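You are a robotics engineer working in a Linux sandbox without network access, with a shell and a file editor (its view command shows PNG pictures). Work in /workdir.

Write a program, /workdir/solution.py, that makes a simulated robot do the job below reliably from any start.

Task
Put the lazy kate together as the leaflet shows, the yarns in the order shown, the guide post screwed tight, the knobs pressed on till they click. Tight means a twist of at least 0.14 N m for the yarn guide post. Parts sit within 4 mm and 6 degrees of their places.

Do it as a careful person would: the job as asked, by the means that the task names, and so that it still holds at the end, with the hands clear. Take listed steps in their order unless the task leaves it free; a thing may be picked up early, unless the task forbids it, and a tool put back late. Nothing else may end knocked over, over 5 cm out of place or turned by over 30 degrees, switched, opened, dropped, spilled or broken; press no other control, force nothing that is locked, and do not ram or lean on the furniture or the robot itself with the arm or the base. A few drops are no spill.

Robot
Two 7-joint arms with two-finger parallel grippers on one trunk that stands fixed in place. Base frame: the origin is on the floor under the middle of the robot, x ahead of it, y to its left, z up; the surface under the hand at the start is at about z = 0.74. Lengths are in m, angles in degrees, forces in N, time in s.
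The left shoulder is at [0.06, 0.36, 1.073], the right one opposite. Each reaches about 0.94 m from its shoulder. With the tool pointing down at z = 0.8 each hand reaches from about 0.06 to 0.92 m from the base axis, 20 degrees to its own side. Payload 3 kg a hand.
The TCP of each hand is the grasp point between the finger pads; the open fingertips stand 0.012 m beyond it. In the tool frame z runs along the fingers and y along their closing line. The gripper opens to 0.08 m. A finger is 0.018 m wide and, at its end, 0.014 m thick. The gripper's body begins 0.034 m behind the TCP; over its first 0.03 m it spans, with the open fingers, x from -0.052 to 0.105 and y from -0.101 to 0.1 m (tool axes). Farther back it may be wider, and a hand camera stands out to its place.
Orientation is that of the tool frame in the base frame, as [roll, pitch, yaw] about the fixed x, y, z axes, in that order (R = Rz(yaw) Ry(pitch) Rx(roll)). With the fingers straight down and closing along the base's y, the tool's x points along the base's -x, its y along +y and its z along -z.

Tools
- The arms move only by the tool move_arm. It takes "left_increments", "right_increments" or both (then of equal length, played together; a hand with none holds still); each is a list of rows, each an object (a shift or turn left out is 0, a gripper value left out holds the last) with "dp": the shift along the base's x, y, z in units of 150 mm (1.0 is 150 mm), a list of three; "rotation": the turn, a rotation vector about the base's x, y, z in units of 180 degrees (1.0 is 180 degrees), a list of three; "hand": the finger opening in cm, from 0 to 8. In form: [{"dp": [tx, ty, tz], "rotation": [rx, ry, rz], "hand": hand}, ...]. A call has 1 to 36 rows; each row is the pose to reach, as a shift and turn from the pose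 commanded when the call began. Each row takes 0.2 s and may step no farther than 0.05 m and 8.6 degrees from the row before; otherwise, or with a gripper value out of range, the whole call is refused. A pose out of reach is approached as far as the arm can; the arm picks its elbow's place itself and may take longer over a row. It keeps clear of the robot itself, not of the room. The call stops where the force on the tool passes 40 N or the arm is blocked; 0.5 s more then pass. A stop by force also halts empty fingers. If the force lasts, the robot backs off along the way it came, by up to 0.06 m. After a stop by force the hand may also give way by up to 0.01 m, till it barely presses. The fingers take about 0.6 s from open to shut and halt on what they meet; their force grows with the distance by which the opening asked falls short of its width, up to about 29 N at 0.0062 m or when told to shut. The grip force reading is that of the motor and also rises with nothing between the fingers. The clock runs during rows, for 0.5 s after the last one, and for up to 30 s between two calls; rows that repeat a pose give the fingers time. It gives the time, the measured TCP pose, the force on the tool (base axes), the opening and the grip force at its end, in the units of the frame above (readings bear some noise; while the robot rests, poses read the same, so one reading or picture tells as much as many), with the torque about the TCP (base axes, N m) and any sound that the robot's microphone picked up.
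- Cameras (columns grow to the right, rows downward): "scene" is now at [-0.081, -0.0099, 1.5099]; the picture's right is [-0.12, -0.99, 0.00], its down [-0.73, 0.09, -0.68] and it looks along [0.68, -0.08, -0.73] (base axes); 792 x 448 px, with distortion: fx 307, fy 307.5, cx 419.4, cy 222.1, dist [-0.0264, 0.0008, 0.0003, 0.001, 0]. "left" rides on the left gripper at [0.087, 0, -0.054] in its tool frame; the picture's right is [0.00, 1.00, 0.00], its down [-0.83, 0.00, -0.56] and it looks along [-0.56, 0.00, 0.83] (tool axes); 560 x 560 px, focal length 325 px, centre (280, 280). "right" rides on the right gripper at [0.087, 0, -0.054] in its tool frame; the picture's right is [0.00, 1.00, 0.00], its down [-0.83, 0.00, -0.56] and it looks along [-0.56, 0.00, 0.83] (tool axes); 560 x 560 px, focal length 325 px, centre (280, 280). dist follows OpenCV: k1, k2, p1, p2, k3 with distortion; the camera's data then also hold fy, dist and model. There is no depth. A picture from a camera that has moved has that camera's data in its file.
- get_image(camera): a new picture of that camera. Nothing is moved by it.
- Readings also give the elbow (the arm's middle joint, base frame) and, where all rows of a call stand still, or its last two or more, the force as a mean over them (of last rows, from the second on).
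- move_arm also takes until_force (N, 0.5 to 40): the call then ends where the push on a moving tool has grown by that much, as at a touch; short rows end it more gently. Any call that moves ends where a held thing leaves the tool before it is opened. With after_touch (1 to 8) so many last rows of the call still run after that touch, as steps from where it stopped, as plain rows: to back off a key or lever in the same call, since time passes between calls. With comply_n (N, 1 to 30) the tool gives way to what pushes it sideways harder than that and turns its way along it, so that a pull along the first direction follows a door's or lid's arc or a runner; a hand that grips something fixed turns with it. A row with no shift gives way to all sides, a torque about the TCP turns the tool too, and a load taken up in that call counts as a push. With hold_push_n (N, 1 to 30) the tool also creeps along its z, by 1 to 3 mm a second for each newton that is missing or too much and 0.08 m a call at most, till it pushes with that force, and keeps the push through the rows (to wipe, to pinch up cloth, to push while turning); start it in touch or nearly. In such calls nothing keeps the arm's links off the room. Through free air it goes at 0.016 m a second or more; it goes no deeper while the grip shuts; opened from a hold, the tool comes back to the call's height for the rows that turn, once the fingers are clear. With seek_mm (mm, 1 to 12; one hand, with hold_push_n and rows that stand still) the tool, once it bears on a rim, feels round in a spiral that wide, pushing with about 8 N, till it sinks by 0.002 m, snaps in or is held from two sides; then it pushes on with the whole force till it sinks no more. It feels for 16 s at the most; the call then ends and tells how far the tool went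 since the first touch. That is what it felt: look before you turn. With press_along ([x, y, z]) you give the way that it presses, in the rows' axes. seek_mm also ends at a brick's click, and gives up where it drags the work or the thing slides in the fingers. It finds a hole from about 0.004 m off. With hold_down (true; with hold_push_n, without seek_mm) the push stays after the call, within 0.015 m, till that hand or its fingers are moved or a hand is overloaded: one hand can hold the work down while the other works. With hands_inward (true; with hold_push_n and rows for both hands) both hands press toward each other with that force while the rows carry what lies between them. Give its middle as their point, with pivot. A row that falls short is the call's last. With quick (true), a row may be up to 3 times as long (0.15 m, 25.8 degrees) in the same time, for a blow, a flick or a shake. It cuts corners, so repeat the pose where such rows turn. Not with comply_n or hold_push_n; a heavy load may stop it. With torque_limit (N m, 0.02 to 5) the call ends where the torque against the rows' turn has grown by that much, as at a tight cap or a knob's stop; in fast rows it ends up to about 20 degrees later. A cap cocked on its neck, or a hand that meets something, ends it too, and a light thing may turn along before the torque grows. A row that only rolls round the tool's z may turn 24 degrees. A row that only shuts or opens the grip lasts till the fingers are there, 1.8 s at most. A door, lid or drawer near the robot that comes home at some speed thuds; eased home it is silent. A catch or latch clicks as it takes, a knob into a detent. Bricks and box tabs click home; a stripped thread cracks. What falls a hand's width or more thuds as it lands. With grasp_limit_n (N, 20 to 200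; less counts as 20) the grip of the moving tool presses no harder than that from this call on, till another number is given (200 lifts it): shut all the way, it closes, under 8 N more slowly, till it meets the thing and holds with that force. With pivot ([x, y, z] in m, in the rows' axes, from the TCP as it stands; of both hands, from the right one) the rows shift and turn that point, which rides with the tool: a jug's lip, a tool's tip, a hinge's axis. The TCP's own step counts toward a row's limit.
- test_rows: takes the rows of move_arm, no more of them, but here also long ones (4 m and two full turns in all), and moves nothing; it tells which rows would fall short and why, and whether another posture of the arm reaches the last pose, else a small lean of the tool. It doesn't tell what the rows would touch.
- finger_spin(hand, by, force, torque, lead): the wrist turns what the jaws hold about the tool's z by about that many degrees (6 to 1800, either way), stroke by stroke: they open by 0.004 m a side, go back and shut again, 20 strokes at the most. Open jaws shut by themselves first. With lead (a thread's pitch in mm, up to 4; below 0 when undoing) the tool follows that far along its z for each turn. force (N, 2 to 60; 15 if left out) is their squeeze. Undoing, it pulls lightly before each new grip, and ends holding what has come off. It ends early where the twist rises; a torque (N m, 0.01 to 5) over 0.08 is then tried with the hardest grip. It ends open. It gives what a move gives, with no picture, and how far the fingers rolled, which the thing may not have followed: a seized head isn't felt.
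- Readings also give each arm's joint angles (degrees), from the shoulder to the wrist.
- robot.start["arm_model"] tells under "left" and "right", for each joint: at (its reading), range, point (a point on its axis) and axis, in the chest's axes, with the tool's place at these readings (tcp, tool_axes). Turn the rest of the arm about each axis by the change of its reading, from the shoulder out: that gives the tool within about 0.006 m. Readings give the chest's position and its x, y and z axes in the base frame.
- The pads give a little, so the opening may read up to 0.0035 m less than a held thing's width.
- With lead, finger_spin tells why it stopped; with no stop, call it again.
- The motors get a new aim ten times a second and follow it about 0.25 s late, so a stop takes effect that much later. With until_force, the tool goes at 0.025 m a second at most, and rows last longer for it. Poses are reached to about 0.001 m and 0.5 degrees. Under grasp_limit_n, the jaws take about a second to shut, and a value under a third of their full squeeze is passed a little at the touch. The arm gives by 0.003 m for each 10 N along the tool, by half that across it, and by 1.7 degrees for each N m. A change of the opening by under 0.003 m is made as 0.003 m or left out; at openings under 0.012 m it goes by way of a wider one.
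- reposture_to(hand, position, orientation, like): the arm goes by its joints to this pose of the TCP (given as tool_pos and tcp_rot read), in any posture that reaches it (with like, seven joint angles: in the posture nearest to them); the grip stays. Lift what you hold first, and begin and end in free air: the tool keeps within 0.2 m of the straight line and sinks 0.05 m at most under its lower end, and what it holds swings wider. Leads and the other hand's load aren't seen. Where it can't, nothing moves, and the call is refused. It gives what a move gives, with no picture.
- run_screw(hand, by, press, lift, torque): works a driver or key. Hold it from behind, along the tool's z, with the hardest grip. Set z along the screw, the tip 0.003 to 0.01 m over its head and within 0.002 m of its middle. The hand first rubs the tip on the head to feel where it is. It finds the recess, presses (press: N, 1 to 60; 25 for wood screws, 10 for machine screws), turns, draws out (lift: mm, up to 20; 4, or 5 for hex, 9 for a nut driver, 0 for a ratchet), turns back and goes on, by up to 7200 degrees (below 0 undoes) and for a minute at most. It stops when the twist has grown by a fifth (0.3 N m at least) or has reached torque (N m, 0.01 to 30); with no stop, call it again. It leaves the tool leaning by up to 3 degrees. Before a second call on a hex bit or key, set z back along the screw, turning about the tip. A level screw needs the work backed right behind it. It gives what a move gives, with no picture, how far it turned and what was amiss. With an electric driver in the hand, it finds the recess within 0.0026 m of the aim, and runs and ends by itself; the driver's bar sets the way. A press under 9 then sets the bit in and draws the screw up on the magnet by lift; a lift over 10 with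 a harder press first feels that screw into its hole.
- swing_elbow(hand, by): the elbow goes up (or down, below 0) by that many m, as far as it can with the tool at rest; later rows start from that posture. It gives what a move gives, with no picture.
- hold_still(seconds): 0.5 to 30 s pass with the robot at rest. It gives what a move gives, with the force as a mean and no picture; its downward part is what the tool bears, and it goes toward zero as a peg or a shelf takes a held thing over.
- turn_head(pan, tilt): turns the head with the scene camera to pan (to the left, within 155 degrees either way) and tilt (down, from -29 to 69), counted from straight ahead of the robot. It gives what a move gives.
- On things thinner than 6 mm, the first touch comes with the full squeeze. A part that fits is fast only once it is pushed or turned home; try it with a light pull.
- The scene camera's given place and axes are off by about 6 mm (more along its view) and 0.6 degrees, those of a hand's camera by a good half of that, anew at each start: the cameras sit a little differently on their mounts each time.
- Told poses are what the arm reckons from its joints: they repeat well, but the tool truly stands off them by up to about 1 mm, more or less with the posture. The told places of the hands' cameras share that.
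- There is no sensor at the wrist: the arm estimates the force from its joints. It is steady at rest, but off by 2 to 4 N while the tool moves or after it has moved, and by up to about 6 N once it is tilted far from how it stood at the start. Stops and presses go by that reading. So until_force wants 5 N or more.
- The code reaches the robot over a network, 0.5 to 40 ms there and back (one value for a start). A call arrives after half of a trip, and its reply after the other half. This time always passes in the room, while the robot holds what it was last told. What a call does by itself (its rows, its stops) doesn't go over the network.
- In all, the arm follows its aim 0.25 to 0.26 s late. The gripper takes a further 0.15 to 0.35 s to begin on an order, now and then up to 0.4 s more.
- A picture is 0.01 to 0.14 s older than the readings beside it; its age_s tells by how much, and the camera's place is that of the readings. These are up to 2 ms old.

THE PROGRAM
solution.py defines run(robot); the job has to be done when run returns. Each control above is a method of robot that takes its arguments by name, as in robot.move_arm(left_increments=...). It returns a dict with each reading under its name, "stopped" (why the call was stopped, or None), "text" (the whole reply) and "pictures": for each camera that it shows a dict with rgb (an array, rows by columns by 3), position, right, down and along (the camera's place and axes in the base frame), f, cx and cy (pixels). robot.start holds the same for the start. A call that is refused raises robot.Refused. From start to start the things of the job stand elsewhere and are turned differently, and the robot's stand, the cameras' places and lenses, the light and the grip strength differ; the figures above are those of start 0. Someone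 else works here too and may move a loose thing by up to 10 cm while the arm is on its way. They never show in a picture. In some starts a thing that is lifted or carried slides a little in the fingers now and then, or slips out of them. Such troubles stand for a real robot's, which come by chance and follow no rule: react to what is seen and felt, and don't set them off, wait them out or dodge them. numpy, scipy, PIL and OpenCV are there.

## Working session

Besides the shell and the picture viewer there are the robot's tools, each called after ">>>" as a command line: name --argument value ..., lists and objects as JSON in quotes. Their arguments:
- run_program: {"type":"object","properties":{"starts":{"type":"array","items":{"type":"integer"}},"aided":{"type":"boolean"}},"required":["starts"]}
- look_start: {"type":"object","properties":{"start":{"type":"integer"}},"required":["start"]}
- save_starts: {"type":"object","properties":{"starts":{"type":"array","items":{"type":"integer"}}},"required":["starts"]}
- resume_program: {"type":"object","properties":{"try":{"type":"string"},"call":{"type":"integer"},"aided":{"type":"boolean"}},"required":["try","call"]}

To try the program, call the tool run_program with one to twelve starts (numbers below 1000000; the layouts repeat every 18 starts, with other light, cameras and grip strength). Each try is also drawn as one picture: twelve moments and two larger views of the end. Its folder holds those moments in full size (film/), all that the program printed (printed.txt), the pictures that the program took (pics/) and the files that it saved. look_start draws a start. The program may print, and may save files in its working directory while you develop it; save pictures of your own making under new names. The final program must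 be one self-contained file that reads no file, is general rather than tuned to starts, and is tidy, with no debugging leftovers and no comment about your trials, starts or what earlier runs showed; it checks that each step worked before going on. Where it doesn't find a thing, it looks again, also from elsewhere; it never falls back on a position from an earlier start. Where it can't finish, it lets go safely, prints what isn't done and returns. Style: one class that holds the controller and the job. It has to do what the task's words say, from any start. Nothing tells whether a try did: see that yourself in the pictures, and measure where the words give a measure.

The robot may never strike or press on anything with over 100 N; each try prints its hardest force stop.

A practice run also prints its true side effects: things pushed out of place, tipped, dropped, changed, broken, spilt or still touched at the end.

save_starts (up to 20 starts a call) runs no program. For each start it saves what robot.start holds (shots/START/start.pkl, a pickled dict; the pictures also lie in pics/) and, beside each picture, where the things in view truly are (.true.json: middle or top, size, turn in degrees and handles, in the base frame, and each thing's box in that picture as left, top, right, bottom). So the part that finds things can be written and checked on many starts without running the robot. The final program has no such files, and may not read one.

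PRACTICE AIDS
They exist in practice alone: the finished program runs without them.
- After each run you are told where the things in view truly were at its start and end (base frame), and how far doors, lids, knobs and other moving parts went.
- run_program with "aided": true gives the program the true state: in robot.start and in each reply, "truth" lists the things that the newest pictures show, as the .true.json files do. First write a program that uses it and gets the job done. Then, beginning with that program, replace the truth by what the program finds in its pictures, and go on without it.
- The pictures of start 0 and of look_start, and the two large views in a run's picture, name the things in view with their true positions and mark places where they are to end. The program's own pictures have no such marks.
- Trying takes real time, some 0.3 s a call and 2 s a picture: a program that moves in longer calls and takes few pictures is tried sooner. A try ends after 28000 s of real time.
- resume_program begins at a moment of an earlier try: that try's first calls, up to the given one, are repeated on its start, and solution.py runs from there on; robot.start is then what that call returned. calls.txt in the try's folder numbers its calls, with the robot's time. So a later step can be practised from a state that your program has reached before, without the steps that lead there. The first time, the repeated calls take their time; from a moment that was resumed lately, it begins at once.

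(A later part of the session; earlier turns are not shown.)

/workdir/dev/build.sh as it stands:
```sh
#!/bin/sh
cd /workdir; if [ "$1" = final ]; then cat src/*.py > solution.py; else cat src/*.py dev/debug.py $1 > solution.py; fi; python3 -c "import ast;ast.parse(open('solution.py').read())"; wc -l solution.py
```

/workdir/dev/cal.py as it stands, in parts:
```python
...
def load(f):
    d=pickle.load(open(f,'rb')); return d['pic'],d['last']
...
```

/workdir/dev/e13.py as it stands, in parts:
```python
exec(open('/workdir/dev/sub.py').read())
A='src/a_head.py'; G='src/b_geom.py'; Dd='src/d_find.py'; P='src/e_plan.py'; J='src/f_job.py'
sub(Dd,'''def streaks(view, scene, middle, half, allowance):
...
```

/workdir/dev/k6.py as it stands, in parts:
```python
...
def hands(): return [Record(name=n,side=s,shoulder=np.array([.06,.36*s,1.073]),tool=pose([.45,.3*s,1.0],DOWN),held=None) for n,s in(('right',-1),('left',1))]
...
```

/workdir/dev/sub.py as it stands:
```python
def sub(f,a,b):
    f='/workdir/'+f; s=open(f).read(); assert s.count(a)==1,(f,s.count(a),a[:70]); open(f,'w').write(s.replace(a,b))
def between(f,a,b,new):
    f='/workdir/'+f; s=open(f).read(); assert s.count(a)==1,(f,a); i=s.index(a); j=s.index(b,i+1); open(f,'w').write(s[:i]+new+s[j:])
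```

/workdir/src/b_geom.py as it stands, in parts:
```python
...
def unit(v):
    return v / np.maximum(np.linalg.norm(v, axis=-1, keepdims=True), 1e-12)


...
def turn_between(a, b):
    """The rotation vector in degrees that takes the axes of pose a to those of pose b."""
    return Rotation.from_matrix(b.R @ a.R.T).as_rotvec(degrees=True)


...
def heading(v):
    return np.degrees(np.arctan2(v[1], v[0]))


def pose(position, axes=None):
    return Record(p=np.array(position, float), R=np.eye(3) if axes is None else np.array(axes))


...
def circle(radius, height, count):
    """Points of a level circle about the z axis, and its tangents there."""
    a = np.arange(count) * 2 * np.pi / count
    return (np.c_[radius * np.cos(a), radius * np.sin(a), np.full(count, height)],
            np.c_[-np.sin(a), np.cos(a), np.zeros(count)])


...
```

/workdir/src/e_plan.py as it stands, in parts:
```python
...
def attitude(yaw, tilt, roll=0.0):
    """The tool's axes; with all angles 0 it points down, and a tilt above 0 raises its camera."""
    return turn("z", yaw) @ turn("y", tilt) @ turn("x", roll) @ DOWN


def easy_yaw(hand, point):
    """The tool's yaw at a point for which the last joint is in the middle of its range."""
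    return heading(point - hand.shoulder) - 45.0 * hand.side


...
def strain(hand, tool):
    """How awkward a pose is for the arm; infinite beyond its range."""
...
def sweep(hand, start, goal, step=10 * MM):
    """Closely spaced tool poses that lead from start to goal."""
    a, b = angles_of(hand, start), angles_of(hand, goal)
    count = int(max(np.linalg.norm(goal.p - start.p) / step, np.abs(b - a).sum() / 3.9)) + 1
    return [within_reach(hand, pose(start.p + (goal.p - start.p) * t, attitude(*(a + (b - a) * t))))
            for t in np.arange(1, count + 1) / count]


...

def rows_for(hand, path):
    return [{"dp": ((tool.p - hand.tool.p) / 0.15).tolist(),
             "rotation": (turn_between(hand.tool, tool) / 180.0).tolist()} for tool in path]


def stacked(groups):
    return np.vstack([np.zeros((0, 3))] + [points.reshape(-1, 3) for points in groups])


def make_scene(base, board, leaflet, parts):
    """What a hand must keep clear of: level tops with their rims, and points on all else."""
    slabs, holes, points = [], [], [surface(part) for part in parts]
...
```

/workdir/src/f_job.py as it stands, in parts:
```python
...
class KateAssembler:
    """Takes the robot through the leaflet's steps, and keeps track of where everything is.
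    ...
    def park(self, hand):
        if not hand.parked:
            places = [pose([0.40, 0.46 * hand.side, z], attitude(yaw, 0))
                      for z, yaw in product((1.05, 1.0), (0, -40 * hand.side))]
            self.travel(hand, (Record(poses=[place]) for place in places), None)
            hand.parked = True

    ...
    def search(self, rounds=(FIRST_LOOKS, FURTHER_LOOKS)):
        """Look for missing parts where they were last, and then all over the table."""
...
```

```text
truly, at the start (base frame, m): steel spindle middle [0.685, 0.245, 0.814], turned -90.0 degrees; cork brake pad middle [0.512, 0.429, 0.752], turned 132.0 degrees; red yarn bobbin middle [0.586, -0.22, 0.788], turned -96.0 degrees; steel spindle middle [0.685, 0.3, 0.814], turned -90.0 degrees; cork brake pad middle [0.586, 0.376, 0.752], turned -85.0 degrees; white yarn bobbin middle [0.502, -0.177, 0.788], turned 28.0 degrees; steel spindle middle [0.685, 0.355, 0.814], turned -90.0 degrees; cork brake pad middle [0.504, 0.243, 0.752], turned -43.0 degrees; blue yarn bobbin middle [0.602, -0.298, 0.788], turned 1.0 degrees; end knob middle [0.725, 0.309, 0.759], turned -111.0 degrees; end knob middle [0.738, 0.4, 0.759], turned 48.0 degrees; end knob middle [0.583, 0.232, 0.759], turned 137.0 degrees; yarn guide post middle [0.472, -0.282, 0.761], turned 121.0 degrees; kate base middle [0.575, 0.03, 0.77], turned -90.0 degrees; grey work board middle [0.595, 0.03, 0.757], turned -90.0 degrees
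truly, at the end (base frame, m): steel spindle middle [0.596, -0.065, 0.819], turned -92.0 degrees; red yarn bobbin middle [0.596, 0.124, 0.827], turned -96.0 degrees; white yarn bobbin middle [0.596, 0.029, 0.827], turned 18.0 degrees; blue yarn bobbin middle [0.596, -0.066, 0.827], turned -14.0 degrees; end knob middle [0.596, -0.065, 0.883], turned -133.0 degrees; end knob middle [0.596, 0.029, 0.883], turned 49.0 degrees; end knob middle [0.596, 0.124, 0.883], turned 138.0 degrees; yarn guide post middle [0.526, 0.029, 0.816], turned 92.0 degrees
                                                                                                                                                                                                                                                                                                                                                                                                                                                                                                                                                                                                                                                                                                                                                                                                                                                                                                                                                                                                                                                                                                                                                                                                                                                                                                                                                                                                                                                                                                                                                                                                                                                                                                                                                                                                                                                                                                                 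                                                                                                                                                                                                                                                                                                                                                                                                                                                                                                                                                                        
76:the guide post isn't where it was seen; 937:The lazy kate is assembled.
clock 937.3 pics 132 real 1622

start 116: the program ran to its end; ended at 931 s after 541 calls; force stops 0; side effects: none; picture: runs/017_start116/film.png
truly, at the start (base frame, m): steel spindle middle [0.685, 0.195, 0.814], turned -90.0 degrees; cork brake pad middle [0.461, 0.017, 0.752], turned 0.0 degrees; red yarn bobbin middle [0.664, -0.25, 0.788], turned 121.0 degrees; steel spindle middle [0.685, 0.25, 0.814], turned -90.0 degrees; cork brake pad middle [0.511, 0.244, 0.752], turned -100.0 degrees; white yarn bobbin middle [0.479, -0.26, 0.788], turned 132.0 degrees; steel spindle middle [0.685, 0.305, 0.814], turned -90.0 degrees; cork brake pad middle [0.594, 0.37, 0.752], turned -133.0 degrees; blue yarn bobbin middle [0.698, -0.437, 0.785], turned 40.0 degrees; end knob middle [0.728, 0.223, 0.759], turned 66.0 degrees; end knob middle [0.508, 0.182, 0.759], turned 119.0 degrees; end knob middle [0.513, 0.371, 0.759], turned 149.0 degrees; yarn guide post middle [0.539, -0.35, 0.761], turned 161.0 degrees; kate base middle [0.575, -0.02, 0.77], turned -90.0 degrees; grey work board middle [0.595, -0.02, 0.757], turned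 -90.0 degrees; lazy kate leaflet middle [0.884, -0.001, 0.873], turned -89.0 degrees
truly, at the end (base frame, m): cork brake pad middle [0.598, -0.115, 0.782], turned 30.0 degrees; red yarn bobbin middle [0.598, 0.074, 0.827], turned 120.0 degrees; steel spindle middle [0.598, -0.021, 0.82], turned -91.0 degrees; white yarn bobbin middle [0.598, -0.021, 0.827], turned 131.0 degrees; blue yarn bobbin middle [0.598, -0.116, 0.827], turned 41.0 degrees; end knob middle [0.599, -0.021, 0.883], turned 96.0 degrees; end knob middle [0.598, -0.116, 0.883], turned 75.0 degrees; end knob middle [0.598, 0.074, 0.883], turned 149.0 degrees; yarn guide post middle [0.527, -0.02, 0.816], turned -90.0 degrees
                                                                                                                                                                                                                                                                                                                                                                                                                                                                                                                                                                                                                                                                                                                                                                                                                                                                                                                                                                                                                                                                                                                                                                                                                                                                                                                                                                                                                                                                                                                                                                                                                                                                                                                                                        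                                                                                                                                                                                                                                                                                                                                                                                                                                                                                                                                                                                                                                                                                                                                    
675:the bobbin isn't where it was seen; 930:The lazy kate is assembled.
clock 930.5 pics 130 real 1579

start 118: the program ran to its end; ended at 924 s after 534 calls; force stops 0; side effects: none; picture: runs/017_start118/film.png
truly, at the start (base frame, m): steel spindle middle [0.685, 0.095, 0.814], turned -90.0 degrees; cork brake pad middle [0.444, -0.127, 0.752], turned 79.0 degrees; red yarn bobbin middle [0.727, -0.438, 0.788], turned 165.0 degrees; steel spindle middle [0.685, 0.15, 0.814], turned -90.0 degrees; cork brake pad middle [0.636, 0.192, 0.752], turned 148.0 degrees; white yarn bobbin middle [0.539, -0.325, 0.788], turned -153.0 degrees; steel spindle middle [0.685, 0.205, 0.814], turned -90.0 degrees; cork brake pad middle [0.656, 0.277, 0.752], turned 157.0 degrees; blue yarn bobbin middle [0.577, -0.487, 0.788], turned -7.0 degrees; end knob middle [0.495, 0.077, 0.759], turned -115.0 degrees; end knob middle [0.492, 0.192, 0.759], turned -16.0 degrees; end knob middle [0.547, 0.25, 0.759], turned 59.0 degrees; yarn guide post middle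 [0.455, -0.452, 0.761], turned -49.0 degrees; kate base middle [0.575, -0.12, 0.77], turned -90.0 degrees; grey work board middle [0.595, -0.12, 0.757], turned -90.0 degrees; lazy kate leaflet middle [0.871, -0.157, 0.873], turned -88.0 degrees
truly, at the end (base frame, m): steel spindle middle [0.597, -0.215, 0.819], turned -90.0 degrees; cork brake pad middle [0.597, -0.215, 0.782], turned 79.0 degrees; red yarn bobbin middle [0.596, -0.026, 0.827], turned 165.0 degrees; cork brake pad middle [0.597, -0.12, 0.782], turned 133.0 degrees; white yarn bobbin middle [0.597, -0.121, 0.827], turned -162.0 degrees; blue yarn bobbin middle [0.596, -0.215, 0.827], turned -5.0 degrees; end knob middle [0.597, -0.215, 0.883], turned -110.0 degrees; end knob middle [0.597, -0.025, 0.883], turned -16.0 degrees; end knob middle [0.596, -0.121, 0.883], turned 60.0 degrees; yarn guide post middle [0.527, -0.12, 0.816], turned 89.0 degrees
                                                                                                                                                                                                                                                                                                                                                                                                                                                                                                                                                                                                                                                                                                                                                                                                                                                                                                                                                                                                                                                                                                                                                                                                                                                                                                                                                                                                                                                                                                                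                                                                                                                                                                                                                                                                                                                                                                                                                                                                                                                                                                                                                                                                                                                                                                                                                                                                                                                                                                  
94:the guide post has slipped out of the fingers; 924:The lazy kate is assembled.
clock 923.9 pics 126 real 1580

start 122: the program ran to its end; ended at 911 s after 525 calls; force stops 0; side effects: none; picture: runs/017_start122/film.png
truly, at the start (base frame, m): steel spindle middle [0.685, 0.245, 0.814], turned -90.0 degrees; cork brake pad middle [0.528, 0.434, 0.751], turned -139.0 degrees; red yarn bobbin middle [0.672, -0.356, 0.788], turned -113.0 degrees; steel spindle middle [0.685, 0.3, 0.814], turned -90.0 degrees; cork brake pad middle [0.436, 0.208, 0.751], turned 154.0 degrees; white yarn bobbin middle [0.45, -0.168, 0.788], turned 157.0 degrees; steel spindle middle [0.685, 0.355, 0.814], turned -90.0 degrees; cork brake pad middle [0.734, 0.255, 0.752], turned -117.0 degrees; blue yarn bobbin middle [0.767, -0.239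, 0.785], turned 99.0 degrees; end knob middle [0.473, -0.052, 0.759], turned -122.0 degrees; end knob middle [0.692, 0.419, 0.759], turned -38.0 degrees; end knob middle [0.747, 0.326, 0.759], turned 63.0 degrees; yarn guide post middle [0.514, -0.278, 0.761], turned 36.0 degrees; kate base middle [0.575, 0.03, 0.77], turned -90.0 degrees; grey work board middle [0.595, 0.03, 0.757], turned -90.0 degrees
truly, at the end (base frame, m): steel spindle middle [0.597, -0.066, 0.819], turned -89.0 degrees; red yarn bobbin middle [0.597, 0.124, 0.827], turned -82.0 degrees; steel spindle middle [0.597, 0.03, 0.819], turned -90.0 degrees; cork brake pad middle [0.597, -0.065, 0.782], turned 123.0 degrees; white yarn bobbin middle [0.597, 0.03, 0.827], turned -172.0 degrees; blue yarn bobbin middle [0.597, -0.066, 0.827], turned 114.0 degrees; end knob middle [0.597, 0.03, 0.883], turned -152.0 degrees; end knob middle [0.597, 0.124, 0.883], turned -38.0 degrees; end knob middle [0.597, -0.066, 0.883], turned 19.0 degrees; yarn guide post middle [0.527, 0.029, 0.816], turned 89.0 degrees
                                                                                                                                                                                                                                                                                                                                                                                                                                                                                                                                                                                                                                                                                                                                                                                                                                                                                                                                                                                                                                                                                                                                                                                                                                                                                                                                                   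                                                                                                                                                                                                                                                                                                                                                                                                                                                                                                                                                                                                                                                                                                                                                                                                                                                                                                                                                                                                                                                                                                
82:the guide post isn't where it was; 88:the guide post isn't where it was seen; 911:The lazy kate is assembled.
clock 911.3 pics 126 real 1554

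start 125: the program ran to its end; ended at 1161 s after 666 calls; force stops 1, the hardest at 40 N; side effects: none; picture: runs/017_start125/film.png
truly, at the start (base frame, m): steel spindle middle [0.685, 0.095, 0.814], turned -90.0 degrees; cork brake pad middle [0.458, -0.131, 0.752], turned -74.0 degrees; red yarn bobbin middle [0.641, -0.463, 0.788], turned -141.0 degrees; steel spindle middle [0.685, 0.15, 0.814], turned -90.0 degrees; cork brake pad middle [0.729, 0.214, 0.752], turned 3.0 degrees; white yarn bobbin middle [0.559, -0.448, 0.788], turned 87.0 degrees; steel spindle middle [0.685, 0.205, 0.814], turned -90.0 degrees; cork brake pad middle [0.467, 0.076, 0.752], turned -109.0 degrees; blue yarn bobbin middle [0.568, -0.335, 0.788], turned 27.0 degrees; end knob middle [0.589, 0.094, 0.759], turned -2.0 degrees; end knob middle [0.734, 0.269, 0.759], turned -82.0 degrees; end knob middle [0.627, 0.266, 0.759], turned 112.0 degrees; yarn guide post middle [0.511, -0.517, 0.761], turned -20.0 degrees; kate base middle [0.575, -0.12, 0.77], turned -90.0 degrees; grey work board middle [0.595, -0.12, 0.757], turned -90.0 degrees; lazy kate leaflet middle [0.884, -0.155, 0.873], turned -91.0 degrees
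truly, at the end (base frame, m): steel spindle middle [0.597, -0.215, 0.819], turned -89.0 degrees; cork brake pad middle [0.596, -0.216, 0.782], turned -44.0 degrees; red yarn bobbin middle [0.596, -0.025, 0.827], turned -141.0 degrees; steel spindle middle [0.596, -0.12, 0.82], turned -90.0 degrees; white yarn bobbin middle [0.597, -0.12, 0.827], turned 84.0 degrees; cork brake pad middle [0.596, -0.12, 0.782], turned -115.0 degrees; blue yarn bobbin middle [0.597, -0.215, 0.827], turned 28.0 degrees; end knob middle [0.597, -0.215, 0.883], turned -18.0 degrees; end knob middle [0.597, -0.12, 0.883], turned -117.0 degrees; end knob middle [0.649, 0.09, 0.76], turned -21.0 degrees; yarn guide post middle [0.526, -0.12, 0.816], turned 91.0 degrees
                                                                                                                                                                                                                                                                                                                                                                                                                                                                                                                                                                                                                                                                                                                                                                                                                                                                                                                                                                                                                                                                                                                                                                                                                                                                                                                                                                                                                                                                                                                                                                                                                                                                                                        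                                                                                                                                                                                                                                                                                                                                                                                                                                                                                                                                                                                                                                    
841:the knob has slipped out of the fingers; 853:the middle knob can't be got at; 860:the knob isn't where it was seen; 960:the left knob can't be got at; 1153:Giving up: too many setbacks; 1161:Not done: left knob
clock 1161.1 pics 160 real 1765

start 115: the program ran to its end; ended at 1168 s after 864 calls; force stops 0; side effects: none; picture: runs/017_start115/film.png
truly, at the start (base frame, m): steel spindle middle [0.785, 0.145, 0.814], turned -90.0 degrees; cork brake pad middle [0.846, 0.283, 0.752], turned -99.0 degrees; red yarn bobbin middle [0.783, -0.332, 0.788], turned 7.0 degrees; steel spindle middle [0.785, 0.2, 0.814], turned -90.0 degrees; cork brake pad middle [0.545, 0.042, 0.752], turned 165.0 degrees; white yarn bobbin middle [0.678, -0.422, 0.788], turned 80.0 degrees; steel spindle middle [0.785, 0.255, 0.814], turned -90.0 degrees; cork brake pad middle [0.585, 0.128, 0.752], turned 19.0 degrees; blue yarn bobbin middle [0.847, -0.414, 0.788], turned -139.0 degrees; end knob middle [0.561, -0.084, 0.759], turned -69.0 degrees; end knob middle [0.662, 0.16, 0.759], turned -90.0 degrees; end knob middle [0.641, 0.107, 0.759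], turned -80.0 degrees; yarn guide post middle [0.564, -0.424, 0.761], turned -28.0 degrees; kate base middle [0.675, -0.07, 0.77], turned -90.0 degrees; grey work board middle [0.695, -0.07, 0.757], turned -90.0 degrees
truly, at the end (base frame, m): red yarn bobbin middle [0.697, 0.025, 0.827], turned 37.0 degrees; cork brake pad middle [0.698, -0.165, 0.782], turned 161.0 degrees; white yarn bobbin middle [0.697, -0.071, 0.827], turned 96.0 degrees; cork brake pad middle [0.698, -0.071, 0.782], turned 35.0 degrees; blue yarn bobbin middle [0.698, -0.166, 0.827], turned -124.0 degrees; end knob middle [0.726, 0.314, 0.759], turned -16.0 degrees; end knob middle [0.697, -0.07, 0.883], turned -39.0 degrees; end knob middle [0.697, -0.165, 0.883], turned -97.0 degrees; yarn guide post middle [0.627, -0.07, 0.816], turned 87.0 degrees
                                                                                                                                                                                                                                                                                                                                                                                                                                                                                                                                                                                                                                                                                                                                                                                                                                                                                                                                                                                                                                                                                                                                                                                                                                                                                                                                                                                                                                                                                                                                                                                                              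                                                                                                                                                                                                                                                                                                                                                                                                                                                                                                                                                                                                                                                                                                                                                                                                       
794:the knob has slipped out of the fingers; 988:the left hand finds no clear way; 988:Giving up: too many setbacks; 1168:Not done: left knob
clock 1168.0 pics 127 real 2170

start 123: the program ran to its end; ended at 1022 s after 634 calls; force stops 0; side effects: none; picture: runs/017_start123/film.png
truly, at the start (base frame, m): steel spindle middle [0.785, 0.195, 0.814], turned -90.0 degrees; cork brake pad middle [0.555, 0.058, 0.752], turned 89.0 degrees; red yarn bobbin middle [0.555, -0.268, 0.788], turned 99.0 degrees; steel spindle middle [0.785, 0.25, 0.814], turned -90.0 degrees; cork brake pad middle [0.69, 0.307, 0.752], turned -153.0 degrees; white yarn bobbin middle [0.553, -0.151, 0.788], turned 104.0 degrees; steel spindle middle [0.785, 0.305, 0.814], turned -90.0 degrees; cork brake pad middle [0.569, 0.206, 0.752], turned -177.0 degrees; blue yarn bobbin middle [0.776, -0.346, 0.788], turned 160.0 degrees; end knob middle [0.696, 0.392, 0.755], turned 131.0 degrees; end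 knob middle [0.643, 0.225, 0.759], turned 109.0 degrees; end knob middle [0.77, 0.36, 0.759], turned 157.0 degrees; yarn guide post middle [0.645, -0.385, 0.761], turned -159.0 degrees; kate base middle [0.675, -0.02, 0.77], turned -90.0 degrees; grey work board middle [0.695, -0.02, 0.757], turned -90.0 degrees
truly, at the end (base frame, m): steel spindle middle [0.697, -0.115, 0.819], turned -134.0 degrees; cork brake pad middle [0.697, -0.115, 0.782], turned 105.0 degrees; red yarn bobbin middle [0.697, 0.074, 0.827], turned 114.0 degrees; cork brake pad middle [0.697, 0.074, 0.782], turned -153.0 degrees; white yarn bobbin middle [0.697, -0.02, 0.827], turned 104.0 degrees; blue yarn bobbin middle [0.697, -0.116, 0.827], turned 175.0 degrees; end knob middle [0.656, 0.166, 0.76], turned 129.0 degrees; end knob middle [0.697, -0.02, 0.883], turned 62.0 degrees; end knob middle [0.697, -0.115, 0.883], turned -144.0 degrees; yarn guide post middle [0.627, -0.02, 0.816], turned -91.0 degrees
                                                                                                                                                                                                                                                                                                                                                                                                                                                                                                                                                                                                                                                                                                                                                                                                                                                                                                                                                                                                                                                                                                                                                                                                                                                                                                                                                                                                                                            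                                                                                                                                                                                                                                                                                                                                                                                                                                                                                                                                                                                                                                                                                                                                                                                                                                                                                                                                                                           
862:the knob has slipped out of the fingers; 954:the left knob can't be got at; 1018:Giving up: too many setbacks; 1022:Not done: left knob
clock 1022.4 pics 155 real 1640
```

```bash
cd /workdir; for s in 125; do echo == $s; grep -v "^ *$" runs/017_start$s/printed.txt | sed -n '/right knob is in/,$p' | grep -v "  base\|exam" | sed 's/yNone //; s/, /,/g' | cut -c1-170 | uniq | head -50; done
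```

```text
== 125
The right knob is in its place.
[823|107]   refit 2 knob [0.6276,0.2649,0.7595] ax[0.0,-0.0,1.0] s0.62/0.65 err[0.6,-1.1,0.5] T0 lead 0.23
[831|108]   lower: left [0.2,0.2,0.8] F [-1.0,-0.4,2.3] att [-120.0,-0.0,-0.0] left el5
[834|108] PICKED knob left gap 0.0241
[839|108]    ! ['heard: thud','stopped in row 17 (left hand): the held thing left the tool; the commanded pose is now the measured one'] [0.6265,0.0968,0.937] F [-1.3,-0.
[839|108] LOST knob [0.626,0.097,0.937] gap 0.0
Setback: the knob has slipped out of the fingers
[845|108]   TRUTH moved end knob [0.649,0.09,0.76] T 90 yaw -21.0
[845|109]   spot knob [0.6509,0.0871,0.7583] ax[-0.06,0.05,1.0] s0.69/0.77 err[1.9,-2.9,-1.7] T90
[853|111]   refit 2 knob [0.6488,0.0883,0.7602] ax[0.36,0.93,0.0] s0.60/0.53 err[-0.2,-1.7,0.2] T90 lead 0.17
Setback: the middle knob can't be got at
[856|111]   TRUTH moved end knob [0.637,0.254,0.759] T 0 yaw -88.0
[860|113]   refit 2 knob [0.7392,0.2649,0.7605] ax[-1.0,0.01,-0.0] s0.13/0.00 err[102.2,10.9,1.5] T0 lead 0.03
Setback: the knob isn't where it was seen
[864|114]   spot knob [0.6377,0.2528,0.7596] ax[-0.03,1.0,0.04] s0.48/0.73 err[0.7,-1.2,0.6] T0
[872|116]   refit 2 knob [0.6489,0.0885,0.7603] ax[0.36,0.93,0.0] s0.58/0.49 err[-0.1,-1.5,0.3] T90 lead 0.24
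[879|118]   refit 2 knob [0.6379,0.2528,0.759] ax[0.0,0.0,1.0] s0.82/0.71 err[0.9,-1.2,-0.0] T0 lead 0.53
[886|119]   lower: left [0.5,-0.3,0.1] F [-1.0,1.0,2.0] att [-60.0,0.0,-0.0] left el5
[890|119] PICKED knob left gap 0.0241
[891|120]   held s0.67 [-0.3,0.2,2.9] d [-0.9,0.2,0.5] slant -0.0 (was 0.0) roll 0.1 err[1.2,-1.0,-0.2] T0 TRUE[1.2,-0.2,2.7] T0
[894|120]   lower: left [0.1,-0.9,0.1] F [-1.5,-0.6,1.4] att [-60.0,-0.0,0.0] left el4
[897|120] SET DOWN knob [0.6274,0.2597,0.7596] ax[0.0,0.0,1.0] s0.00/0.00 err[0.4,-1.3,-27.4] T0
[899|120]   TRUTH moved end knob [0.626,0.261,0.759] T 0 yaw -88.0
[902|122]   refit 2 knob [0.6267,0.2594,0.7591] ax[0.0,-0.0,1.0] s0.78/0.69 err[0.7,-1.6,0.1] T0 lead 0.47
[911|123]   lower: left [-0.1,0.2,-0.1] F [-1.2,-0.4,1.9] att [-0.0,-0.0,0.0] left el3
[914|123] PICKED knob left gap 0.0241
[923|125]   held s0.64 [-0.1,0.0,2.3] d [0.0,0.0,-0.0] slant 0.0 (was 0.0) roll -0.1 err[0.2,-0.3,-0.2] T1 TRUE[0.3,0.2,2.1] T1
[923|125]   tip [0.5,0.2,-0.6] s0.55
[929|125]   lower: left [0.7,-0.2,2.6] F [-0.7,1.4,4.3] att [-30.0,-0.0,-0.0] left el6
[936|125]    ! ['heard: snap'] [0.5984,-0.1227,0.8847] F [-2.6,1.1,20.2] gap 0.0241
[937|125]   pressed True [0.5975,-0.1221,0.8846] [-0.6,0.2,9.7]
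The middle knob is in its place.
[960|129]   refit 2 knob [0.6484,0.0892,0.7607] ax[0.38,0.93,0.0] s0.58/0.47 err[-0.6,-0.8,0.7] T90 lead 0.10
Setback: the left knob can't be got at
[972|131]   refit 2 knob [0.6482,0.0895,0.7608] ax[0.38,0.92,-0.0] s0.47/0.44 err[-0.8,-0.5,0.8] T90 lead 0.05
[977|132]   refit 3 knob [0.6483,0.0895,0.7608] ax[0.39,0.92,0.0] s0.47/0.47 err[-0.7,-0.5,0.8] T90 lead 0.12
Setback: the left knob can't be got at
[991|134]   refit 2 knob [0.6484,0.09,0.7607] ax[0.37,0.93,0.0] s0.40/0.51 err[-0.6,-0.0,0.7] T90 lead 0.00
[996|135]   refit 3 knob [0.6485,0.09,0.7607] ax[0.37,0.93,0.0] s0.46/0.54 err[-0.5,0.0,0.7] T90 lead 0.13
Setback: the left knob can't be got at
[1010|137]   refit 2 knob [0.6484,0.0895,0.7608] ax[0.38,0.92,0.0] s0.54/0.44 err[-0.6,-0.5,0.8] T90 lead 0.09
Setback: the left knob can't be got at
[1022|139]   refit 2 knob [0.6481,0.0893,0.7607] ax[0.38,0.92,0.0] s0.55/0.44 err[-0.9,-0.7,0.7] T90 lead 0.07
[1026|140]   refit 3 knob [0.6482,0.0892,0.7607] ax[0.39,0.92,0.0] s0.53/0.50 err[-0.8,-0.8,0.7] T90 lead 0.15
Setback: the left knob can't be got at
[1040|142]   refit 2 knob [0.6482,0.0893,0.7605] ax[0.38,0.92,0.0] s0.50/0.45 err[-0.8,-0.7,0.5] T90 lead 0.05
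[1046|143]   refit 3 knob [0.6483,0.0895,0.7604] ax[0.38,0.93,0.0] s0.51/0.53 err[-0.7,-0.5,0.4] T90 lead 0.13
Setback: the left knob can't be got at
[1060|145]   refit 2 knob [0.6481,0.0893,0.7607] ax[0.38,0.92,0.0] s0.59/0.44 err[-0.9,-0.7,0.7] T90 lead 0.09
Setback: the left knob can't be got at
```

```bash
cd /workdir && for s in 115 123; do echo == $s; grep -v "^ *$" runs/017_start$s/printed.txt | sed -n '/LOST knob/,$p' | grep -v "  base\|exam\|   ! \|lower:" | sed 's/yNone //; s/, /,/g' | cut -c1-150 | uniq | awk '/unreachable/{n++; if(n>4) next} {print}' | head -32; done
```

```text
== 115
[792|104] LOST knob [0.61,-0.128,0.915] gap 0.0
Setback: the knob has slipped out of the fingers
[798|104]   TRUTH moved end knob [0.487,-0.118,0.751] T 180 yaw -28.0
[798|105]   spot knob [0.4871,-0.1183,0.7522] ax[-0.04,-0.02,1.0] s0.80/0.87 err[0.1,-0.3,1.2] T180
[804|107]   refit 2 knob [0.4879,-0.1185,0.7508] ax[-0.0,0.0,-1.0] s0.53/0.77 err[0.9,-0.5,-0.2] T180 lead 1.53
[830|108] PICKED knob left gap 0.0242
[840|109]   held s0.51 [-0.9,1.3,4.0] d [1.4,1.3,-2.1] slant -133.9 (was -134.0) roll -0.1 err[1.8,0.8,0.4] T92 TRUE[-1.3,-0.5,4.9] T92
[846|109] SET DOWN knob [0.7826,0.2325,0.7855] ax[-0.0,-1.0,0.0] s0.00/0.00 err[0.6,-1.5,-27.5] T92
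[849|109]   TRUTH moved end knob [0.78,0.233,0.786] T 87 yaw 0.0
[852|111]   refit 2 knob [0.6426,0.107,0.7587] ax[0.0,0.0,1.0] s0.54/0.72 err[1.6,0.0,-0.3] T0 lead 0.10
[873|112] PICKED knob right gap 0.0239
[875|112]   elbow right 46->3 [0.3,-0.16,1.16] [39.7,59.8,1.1,63.3,-9.9,63.7,-44.8] None
[883|114]   held s0.53 [-1.7,-0.3,4.1] d [-1.3,-0.3,1.1] slant 10.0 (was 10.0) roll 0.2 err[1.3,-0.7,-1.0] T0 TRUE[-1.9,1.1,3.1] T0
[883|114]   tip [0.0,-1.4,-0.1] s0.46
[896|114]   pressed True [0.6982,-0.1667,0.8836] [0.9,-0.9,9.8]
The right knob is in its place.
[915|118]   refit 2 knob [0.6636,0.1599,0.7587] ax[-0.0,-0.0,1.0] s0.68/0.69 err[1.6,-0.1,-0.3] T0 lead 0.36
[928|119] PICKED knob left gap 0.0239
[936|121]   held s0.53 [0.1,1.3,3.2] d [-0.4,1.3,-0.2] slant -10.0 (was -10.0) roll -0.0 err[1.4,-0.7,-0.2] T0 TRUE[1.1,0.1,2.8] T0
[936|121]   tip [0.1,-0.6,0.2] s0.48
[950|121]   pressed True [0.6979,-0.0714,0.8833] [-0.1,-0.9,8.0]
The middle knob is in its place.
[965|125]   refit 2 knob [0.7815,0.2336,0.7859] ax[-0.01,-1.0,-0.0] s0.44/0.44 err[1.5,0.6,-0.1] T87 lead 0.13
[987|126] PICKED knob left gap 0.0241
[988|126]   elbow left 46->18 [0.34,0.24,1.19] [28.8,55.0,-21.7,74.0,0.4,57.8,104.5] None
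[988|126]   unreachable left [([0.623,0.06,0.818],[-180.0,72.0,0.0]),([0.623,0.06,0.793],[-180.0,72.0,0.0])]
[988|126]   unreachable left [([0.623,0.027,0.818],[-180.0,72.0,0.0]),([0.623,0.027,0.793],[-180.0,72.0,0.0])]
[988|126]   unreachable left [([0.623,0.059,0.818],[-165.0,72.0,0.0]),([0.623,0.059,0.793],[-165.0,72.0,0.0])]
[988|126]   unreachable left [([0.623,0.061,0.818],[-195.0,72.0,0.0]),([0.623,0.061,0.793],[-195.0,72.0,0.0])]
Setback: the left hand finds no clear way
Setback: the left hand finds no clear way
Setback: the left hand finds no clear way
== 123
[860|116] LOST knob [0.714,0.16,0.942] gap 0.0
Setback: the knob has slipped out of the fingers
[866|116]   TRUTH moved end knob [0.656,0.166,0.76] T 90 yaw 129.0
[869|118]   spot knob [0.6551,0.1674,0.7582] ax[-0.06,-0.13,0.99] s0.68/0.65 err[-0.9,1.4,-1.8] T90
[877|120]   refit 2 knob [0.6555,0.1667,0.7606] ax[0.78,0.63,-0.0] s0.64/0.56 err[-0.5,0.7,0.6] T90 lead 0.20
[883|122]   refit 2 knob [0.643,0.2256,0.7594] ax[0.0,-0.0,1.0] s0.79/0.68 err[0.0,0.6,0.4] T0 lead 0.50
[893|123] PICKED knob left gap 0.0236
[895|124]   held s0.78 [-1.1,0.5,2.8] d [-0.8,0.5,0.0] slant -0.0 (was 0.0) roll -0.0 err[0.6,1.2,0.2] T0 TRUE[-1.5,-0.8,3.0] T0
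[901|124] SET DOWN knob [0.5927,0.3278,0.7599] ax[0.0,0.0,1.0] s0.00/0.00 err[-0.3,1.8,-27.1] T0
[903|124]   TRUTH moved end knob [0.592,0.328,0.759] T 0 yaw 93.0
[906|126]   refit 2 knob [0.5915,0.3286,0.7594] ax[0.0,-0.0,1.0] s0.77/0.70 err[-0.5,0.6,0.4] T0 lead 0.45
[918|127] PICKED knob left gap 0.0236
[926|129]   held s0.66 [-0.4,1.0,2.7] d [-0.5,1.0,0.3] slant -0.0 (was 0.0) roll -0.1 err[0.3,1.2,-0.5] T0 TRUE[-0.4,-0.2,2.2] T0
[926|129]   tip [-0.3,0.5,-0.3] s0.59
[939|129]   pressed True [0.697,-0.0205,0.8857] [-0.5,1.0,9.5]
The middle knob is in its place.
[954|133]   refit 2 knob [0.6553,0.1667,0.7607] ax[0.79,0.61,0.0] s0.57/0.55 err[-0.7,0.7,0.7] T90 lead 0.22
Setback: the left knob can't be got at
[959|135]   refit 2 knob [0.6555,0.1667,0.7608] ax[0.78,0.62,-0.0] s0.69/0.53 err[-0.5,0.7,0.8] T90 lead 0.39
Setback: the left knob can't be got at
[965|137]   refit 2 knob [0.6554,0.1665,0.7606] ax[0.8,0.61,0.0] s0.58/0.54 err[-0.6,0.5,0.6] T90 lead 0.22
Setback: the left knob can't be got at
[971|139]   refit 2 knob [0.6554,0.1667,0.7608] ax[0.78,0.62,-0.0] s0.70/0.56 err[-0.6,0.7,0.8] T90 lead 0.40
Setback: the left knob can't be got at
[976|141]   refit 2 knob [0.6555,0.1664,0.7605] ax[0.79,0.61,0.0] s0.56/0.55 err[-0.5,0.4,0.5] T90 lead 0.19
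Setback: the left knob can't be got at
[983|143]   refit 2 knob [0.6554,0.1667,0.7608] ax[0.78,0.63,-0.0] s0.75/0.62 err[-0.6,0.7,0.8] T90 lead 0.35
Setback: the left knob can't be got at
[989|145]   refit 2 knob [0.6556,0.1666,0.7605] ax[0.79,0.62,0.0] s0.57/0.54 err[-0.4,0.6,0.5] T90 lead 0.18
Setback: the left knob can't be got at
[995|147]   refit 2 knob [0.6554,0.1668,0.761] ax[0.78,0.62,-0.0] s0.76/0.62 err[-0.6,0.8,1.0] T90 lead 0.37
Setback: the left knob can't be got at
```

```bash
cd /workdir && cat > dev/r1.py <<'E'

def run(robot):
    A=KateAssembler(robot); out=[]
    print(robot.start['arm_model']['left'])
    for hand in A.hands:
        s=hand.side
        for x,y,z in [(.55,0,.89),(.62,.1,.89),(.72,.05,.89),(.70,-.12,.89),(.6,.25,.79),(.45,.3,.76),(.76,.25,.79),(.52,.05,.79),(.62,.05,.79),(.42,.05,.76)]:
            p=np.array([x,y*s,z])
            for dy in range(-150,151,20):
                yaw=easy_yaw(hand,p)+dy
                for sg in (1,-1):
                    up=pose([*p[:2],.95],attitude(yaw,0))
                    path=sweep(hand,hand.tool,up); path=[path[i] for i in np.linspace(0,len(path)-1,14).round().astype(int)]
                    path+=[pose(p,attitude(yaw,sg*t)) for t in range(0,91,5)]
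                    r=robot.test_rows(**{f'{hand.name}_increments':rows_for(hand,path)})
                    out.append((hand.name,p,yaw,sg,r['text']))
    pickle.dump(out,open('reach.pk','wb'))
    for o in out[:200:37]: print(o)
E
dev/build.sh dev/r1.py
```

```text
2030 solution.py
```

>>> run_program --starts '[0]' --aided true

```text
start 0: the program ran to its end; ended at 7 s after 640 calls; force stops 0; side effects: none; picture: runs/018_start0/film.png
truly, at the start (base frame, m): steel spindle middle [0.785, 0.195, 0.814], turned -90.0 degrees; cork brake pad middle [0.547, 0.089, 0.752], turned -137.0 degrees; red yarn bobbin middle [0.571, -0.241, 0.788], turned 52.0 degrees; steel spindle middle [0.785, 0.25, 0.814], turned -90.0 degrees; cork brake pad middle [0.86, 0.357, 0.75], turned -106.0 degrees; white yarn bobbin middle [0.846, -0.372, 0.788], turned 47.0 degrees; steel spindle middle [0.785, 0.305, 0.814], turned -90.0 degrees; cork brake pad middle [0.853, 0.258, 0.752], turned 64.0 degrees; blue yarn bobbin middle [0.849, -0.28, 0.788], turned 111.0 degrees; end knob middle [0.685, 0.196, 0.759], turned 93.0 degrees; end knob middle [0.553, 0.147, 0.759], turned -41.0 degrees; end knob middle [0.753, 0.37, 0.759], turned -6.0 degrees; yarn guide post middle [0.641, -0.378, 0.761], turned 161.0 degrees; kate base middle [0.675, -0.02, 0.77], turned -90.0 degrees; grey work board middle [0.695, -0.02, 0.757], turned -90.0 degrees
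truly, at the end (base frame, m): steel spindle middle [0.785, 0.195, 0.814], turned -90.0 degrees; cork brake pad middle [0.547, 0.089, 0.752], turned -137.0 degrees; red yarn bobbin middle [0.571, -0.241, 0.788], turned 52.0 degrees; steel spindle middle [0.785, 0.25, 0.814], turned -90.0 degrees; cork brake pad middle [0.86, 0.357, 0.75], turned -106.0 degrees; white yarn bobbin middle [0.846, -0.372, 0.788], turned 47.0 degrees; steel spindle middle [0.785, 0.305, 0.814], turned -90.0 degrees; cork brake pad middle [0.853, 0.258, 0.752], turned 64.0 degrees; blue yarn bobbin middle [0.849, -0.28, 0.788], turned 111.0 degrees; end knob middle [0.685, 0.196, 0.759], turned 93.0 degrees; end knob middle [0.553, 0.147, 0.759], turned -41.0 degrees; end knob middle [0.753, 0.37, 0.759], turned -6.0 degrees; yarn guide post middle [0.641, -0.378, 0.761], turned 161.0 degrees; kate base middle [0.675, -0.02, 0.77], turned -90.0 degrees; grey work board middle [0.695, -0.02, 0.757], turned -90.0 degrees
{'at': [-1.77, -14.54, 1.98, 142.75, 0.6, 51.8, -0.25], 'range': [[-164.0, 164.0], [-99.0, 99.0], [-164.0, 164.0], [6.0, 174.0], [-164.0, 164.0], [-33.0, 179.0], [-209.0, 119.0]], 'point': [[0.06, 0.36, 0.0], [0.06, 0.36, 0.0], [-0.0193, 0.3576, 0.3059], [0.0605, 0.3572, 0.3266], [0.4133, 0.3578, 0.1539], [0.4133, 0.3578, 0.1539], [0.5013, 0.3582, 0.0468]], 'axis': [[0.0, 0.0, -1.0], [-0.0308, 0.9995, 0.0], [0.251, 0.0077, -0.968], [0.0026, 1.0, 0.0087], [-0.7857, -0.0033, 0.6186], [-0.0039, 1.0, 0.0004], [0.0002, -0.0004, 1.0]], 'slides': [False, False, False, False, False, False, False], 'tcp': [0.5013, 0.3582, -0.0532], 'tool_axes': [[-1.0, 0.0005, 0.0002], [0.0005, 1.0, 0.0004], [-0.0002, 0.0004, -1.0]]}
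('right', array([0.55, 0.  , 0.89]), np.float64(-68.69550287742477), 1, 'every row is in reach')
('right', array([ 0.62, -0.1 ,  0.89]), np.float64(-40.095231191904816), -1, 'every row is in reach')
('right', array([ 0.72, -0.05,  0.89]), np.float64(20.159301916031666), 1, 'right hand would fall short: row 20, 21, 22, 23, 24, 25, 26, 27, 28, 29, 30, 31, 32, 33 (row 20: the arm is stretched; short by 0.0 m and 5.0 degrees; no clear posture reaches the last pose from here)')
('right', array([0.7 , 0.12, 0.89]), np.float64(71.86989764584402), -1, 'every row is in reach')
('right', array([ 0.6 , -0.25,  0.79]), np.float64(106.513831184487), 1, 'every row is in reach')
('right', array([ 0.45, -0.3 ,  0.76]), np.float64(143.7461622625552), -1, 'every row is in reach')
```

```bash
cd /workdir && cat > dev/r2.py <<'E'
import pickle,re,numpy as np,sys
exec(''.join(open(f'/workdir/src/{f}.py').read() for f in 'a_head b_geom c_view d_find e_plan'.split()))
D=pickle.load(open('/workdir/runs/018_start0/reach.pk','rb'))
H={n:Record(name=n,side=s,shoulder=np.array([.06,.36*s,1.073])) for n,s in(('right',-1),('left',1))}
R=[]
for n,p,yaw,sg,t in D:
    m=re.search(r'\(row (\d+): ([^;]*)',t)
    mx=90 if not m else (int(m[1])-16)*5
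    mine=max([-5]+[k for k in range(0,91,5) if all(np.isfinite(strain(H[n],pose(p,attitude(yaw,sg*j)))) for j in range(0,k+1,5))])
    R.append((n,p,yaw,sg,mx,mine,m and m[2]))
if __name__=='__main__':
    from collections import Counter
    print(Counter(r[-1] for r in R))
    for i in range(0,len(R),32):
        rr=R[i:i+32]; n,p=rr[0][:2]
        if n=='right' and i>64: continue
        print(n,p,'yaw-heading from',round(rr[0][2]-heading(p-H[n].shoulder)))
        for sg in(1,-1): print('  ',sg,' '.join(f"{max(r[4],-5)}{'' if r[4]==r[5] else '/'+str(r[5])}" for r in rr if r[3]==sg))
E
python3 dev/r2.py
```

```text
Counter({None: 277, 'the arm is stretched': 96, 'the arm would meet the other arm': 81, 'joint 2, 7 at its end (1 is at the shoulder)': 58, 'joint 7 at its end (1 is at the shoulder)': 36, 'joint 1 at its end (1 is at the shoulder)': 28, 'joint 2, 5 at its end (1 is at the shoulder)': 17, "the arm would meet the robot's body": 14, 'joint 2, 6 at its end (1 is at the shoulder)': 11, 'joint 5, 7 at its end (1 is at the shoulder)': 10, 'joint 2 at its end (1 is at the shoulder)': 5, 'joint 5 at its end (1 is at the shoulder)': 4, 'joint 1, 7 at its end (1 is at the shoulder)': 3})
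right [0.55 0.   0.89] yaw-heading from -105
   1 90 90 90 80/65 60/50 55/45 55/50 65/55 90/85 90 90 90 90 -5/90 -5/90 -5/90
   -1 90 90 90 85/90 75/90 65/90 90 90 90 90 90 90 75/65 -5/50 -5/45 -5/50
right [ 0.62 -0.1   0.89] yaw-heading from -105
   1 90 90 90 75/60 55/50 50/45 50/45 60/55 90/75 90 90 90 90 -5/90 -5/90 -5/90
   -1 90 90 90 85/90 75/90 65/90 90 90 90 90 90 90 70/60 -5/50 -5/45 -5/45
right [ 0.72 -0.05  0.89] yaw-heading from -105
   1 90 90/80 45/35 30/20 25/15 20/15 20/15 25/20 35/25 65/50 90 90 90 -5/90 -5/90 -5/90
   -1 65/50 90 90 85/90 90 70/90 90 90 90 90 90/80 45/35 30/20 -5/15 -5/15 -5/15
left [0.55 0.   0.89] yaw-heading from -195
   1 -5/90 -5/90 -5/90 -5/90 -5/90 -5/90 -5/90 -5/85 -5/55 -5/50 -5/45 -5/50 -5/65 -5/90 -5/90 -5/90
   -1 -5/50 -5/45 -5/50 -5/65 -5/90 -5/90 -5/90 -5/90 -5/90 -5/90 -5/90 -5/90 -5/90 -5/90 -5/90 -5/90
left [0.62 0.1  0.89] yaw-heading from -195
   1 -5/90 -5/90 90 90 90 20/90 20/90 35/75 30/55 30/45 50/45 55/50 70/60 90 90 90
   -1 -5/45 -5/45 55/50 70/60 90 90 90 90 90 90 65/90 75/90 85/90 90 20/90 20/90
left [0.72 0.05 0.89] yaw-heading from -195
   1 -5/90 -5/90 -5/90 30/90 25/90 15/90 10/50 10/25 20 20/15 20/15 25/15 30/20 45/35 90/80 90
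   -1 -5/15 -5/15 -5/15 30/20 45/35 90/80 90 90 80/90 70/90 70/90 90 30/90 25/90 15/90 0/50
left [ 0.7  -0.12  0.89] yaw-heading from -195
   1 -5/-5 -5/-5 -5/-5 -5/-5 -5/-5 -5/-5 -5/-5 -5/-5 -5/-5 -5/-5 -5/-5 -5/-5 -5/-5 -5/-5 -5/-5 -5/-5
   -1 -5/-5 -5/-5 -5/-5 -5/-5 -5/-5 -5/-5 -5/-5 -5/-5 -5/-5 -5/-5 -5/-5 -5/-5 -5/-5 -5/-5 -5/-5 -5/-5
left [0.6  0.25 0.79] yaw-heading from -195
   1 -5/90 -5/90 90 90 90 90 90 90 80/75 70/65 70/60 75/65 90/85 90 90 90
   -1 -5/65 -5/60 75/65 90/85 90 90 90 90 90 90 55/90 65/90 85/90 85/90 90 90
left [0.45 0.3  0.76] yaw-heading from -195
   1 -5/90 -5/90 90 90 90 90 90 90 90 90 90 90 90 90 90 90
   -1 -5/90 -5/90 90 90 90 90 90 90 90 90 45/90 60/90 85/90 85/90 90 90
left [0.76 0.25 0.79] yaw-heading from -195
   1 -5/90 -5/90 90 90 90 90 65/55 40/30 30/25 25/20 25/20 30/20 35/25 50/40 90/75 90
   -1 -5/20 -5/20 30/20 35/25 50/40 90/75 90 90 90 90 60/90 85/90 80/90 85/90 90 65/55
left [0.52 0.05 0.79] yaw-heading from -195
   1 -5/90 -5/90 -5/90 90 90 90 90 25/90 20/70 25/60 40/60 75/65 90/80 90 90 90
   -1 -5/60 -5/60 -5/65 90/80 90 90 90 90 90 90 55/90 65/90 85/90 85/90 90 90
left [0.62 0.05 0.79] yaw-heading from -195
   1 -5/90 -5/90 -5/90 90 90 20/90 15/90 35/60 25/45 20/40 45/35 45/40 60/50 80/70 90 90
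   -1 -5/40 -5/35 -5/40 60/50 80/70 90 90 90 85/90 60/90 60/90 80/90 75/90 85/90 20/90 15/90
left [0.42 0.05 0.76] yaw-heading from -195
   1 -5/90 -5/90 -5/90 85/90 85/90 90 90 90 90 90/85 90/85 90 90 90 90 90
   -1 -5/85 -5/85 -5/90 90 90 90 90 90 90 90 50/90 55/90 65/90 70/90 75/90 85/90
```

```bash
cd /workdir && python3 - <<'E'
exec(open('dev/sub.py').read())
between('src/e_plan.py',"def rows_for(","def stacked(",'''def rows_for(hand, path):
    """The rows for some poses; their turns grow on smoothly beyond half a circle."""
    rows, last = [], np.zeros(3)
    for tool in path:
        short = turn_between(hand.tool, tool) / 180.0
        last = min((short, short - 2.0 * unit(short)), key=lambda way: np.linalg.norm(way - last))
        rows.append({"dp": ((tool.p - hand.tool.p) / 0.15).tolist(), "rotation": last.tolist()})
    return rows


''')
sub('dev/r1.py',"    print(robot.start['arm_model']['left'])\n    for hand in A.hands:","    [A.park(h) for h in A.hands]\n    for hand in A.hands[1:]:")
sub('dev/r1.py',"(.42,.05,.76)]","(.42,.05,.76),(.55,-.1,.89),(.5,.36,.89),(.66,.36,.76),(.35,.2,.76)]")
sub('dev/r1.py',"    for o in out[:200:37]: print(o)\n","")
sub('dev/r2.py',"018_start0","019_start0")
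E
dev/build.sh dev/r1.py
```

```text
2034 solution.py
```

>>> run_program --starts '[0]' --aided true

```text
start 0: the program ran to its end; ended at 10 s after 452 calls; force stops 0; side effects: none; picture: runs/019_start0/film.png
truly, at the start (base frame, m): steel spindle middle [0.785, 0.195, 0.814], turned -90.0 degrees; cork brake pad middle [0.547, 0.089, 0.752], turned -137.0 degrees; red yarn bobbin middle [0.571, -0.241, 0.788], turned 52.0 degrees; steel spindle middle [0.785, 0.25, 0.814], turned -90.0 degrees; cork brake pad middle [0.86, 0.357, 0.75], turned -106.0 degrees; white yarn bobbin middle [0.846, -0.372, 0.788], turned 47.0 degrees; steel spindle middle [0.785, 0.305, 0.814], turned -90.0 degrees; cork brake pad middle [0.853, 0.258, 0.752], turned 64.0 degrees; blue yarn bobbin middle [0.849, -0.28, 0.788], turned 111.0 degrees; end knob middle [0.685, 0.196, 0.759], turned 93.0 degrees; end knob middle [0.553, 0.147, 0.759], turned -41.0 degrees; end knob middle [0.753, 0.37, 0.759], turned -6.0 degrees; yarn guide post middle [0.641, -0.378, 0.761], turned 161.0 degrees; kate base middle [0.675, -0.02, 0.77], turned -90.0 degrees; grey work board middle [0.695, -0.02, 0.757], turned -90.0 degrees
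truly, at the end (base frame, m): steel spindle middle [0.785, 0.195, 0.814], turned -90.0 degrees; cork brake pad middle [0.547, 0.089, 0.752], turned -137.0 degrees; red yarn bobbin middle [0.571, -0.241, 0.788], turned 52.0 degrees; steel spindle middle [0.785, 0.25, 0.814], turned -90.0 degrees; cork brake pad middle [0.86, 0.357, 0.75], turned -106.0 degrees; white yarn bobbin middle [0.846, -0.372, 0.788], turned 47.0 degrees; steel spindle middle [0.785, 0.305, 0.814], turned -90.0 degrees; cork brake pad middle [0.853, 0.258, 0.752], turned 64.0 degrees; blue yarn bobbin middle [0.849, -0.28, 0.788], turned 111.0 degrees; end knob middle [0.685, 0.196, 0.759], turned 93.0 degrees; end knob middle [0.553, 0.147, 0.759], turned -41.0 degrees; end knob middle [0.753, 0.37, 0.759], turned -6.0 degrees; yarn guide post middle [0.641, -0.378, 0.761], turned 161.0 degrees
```

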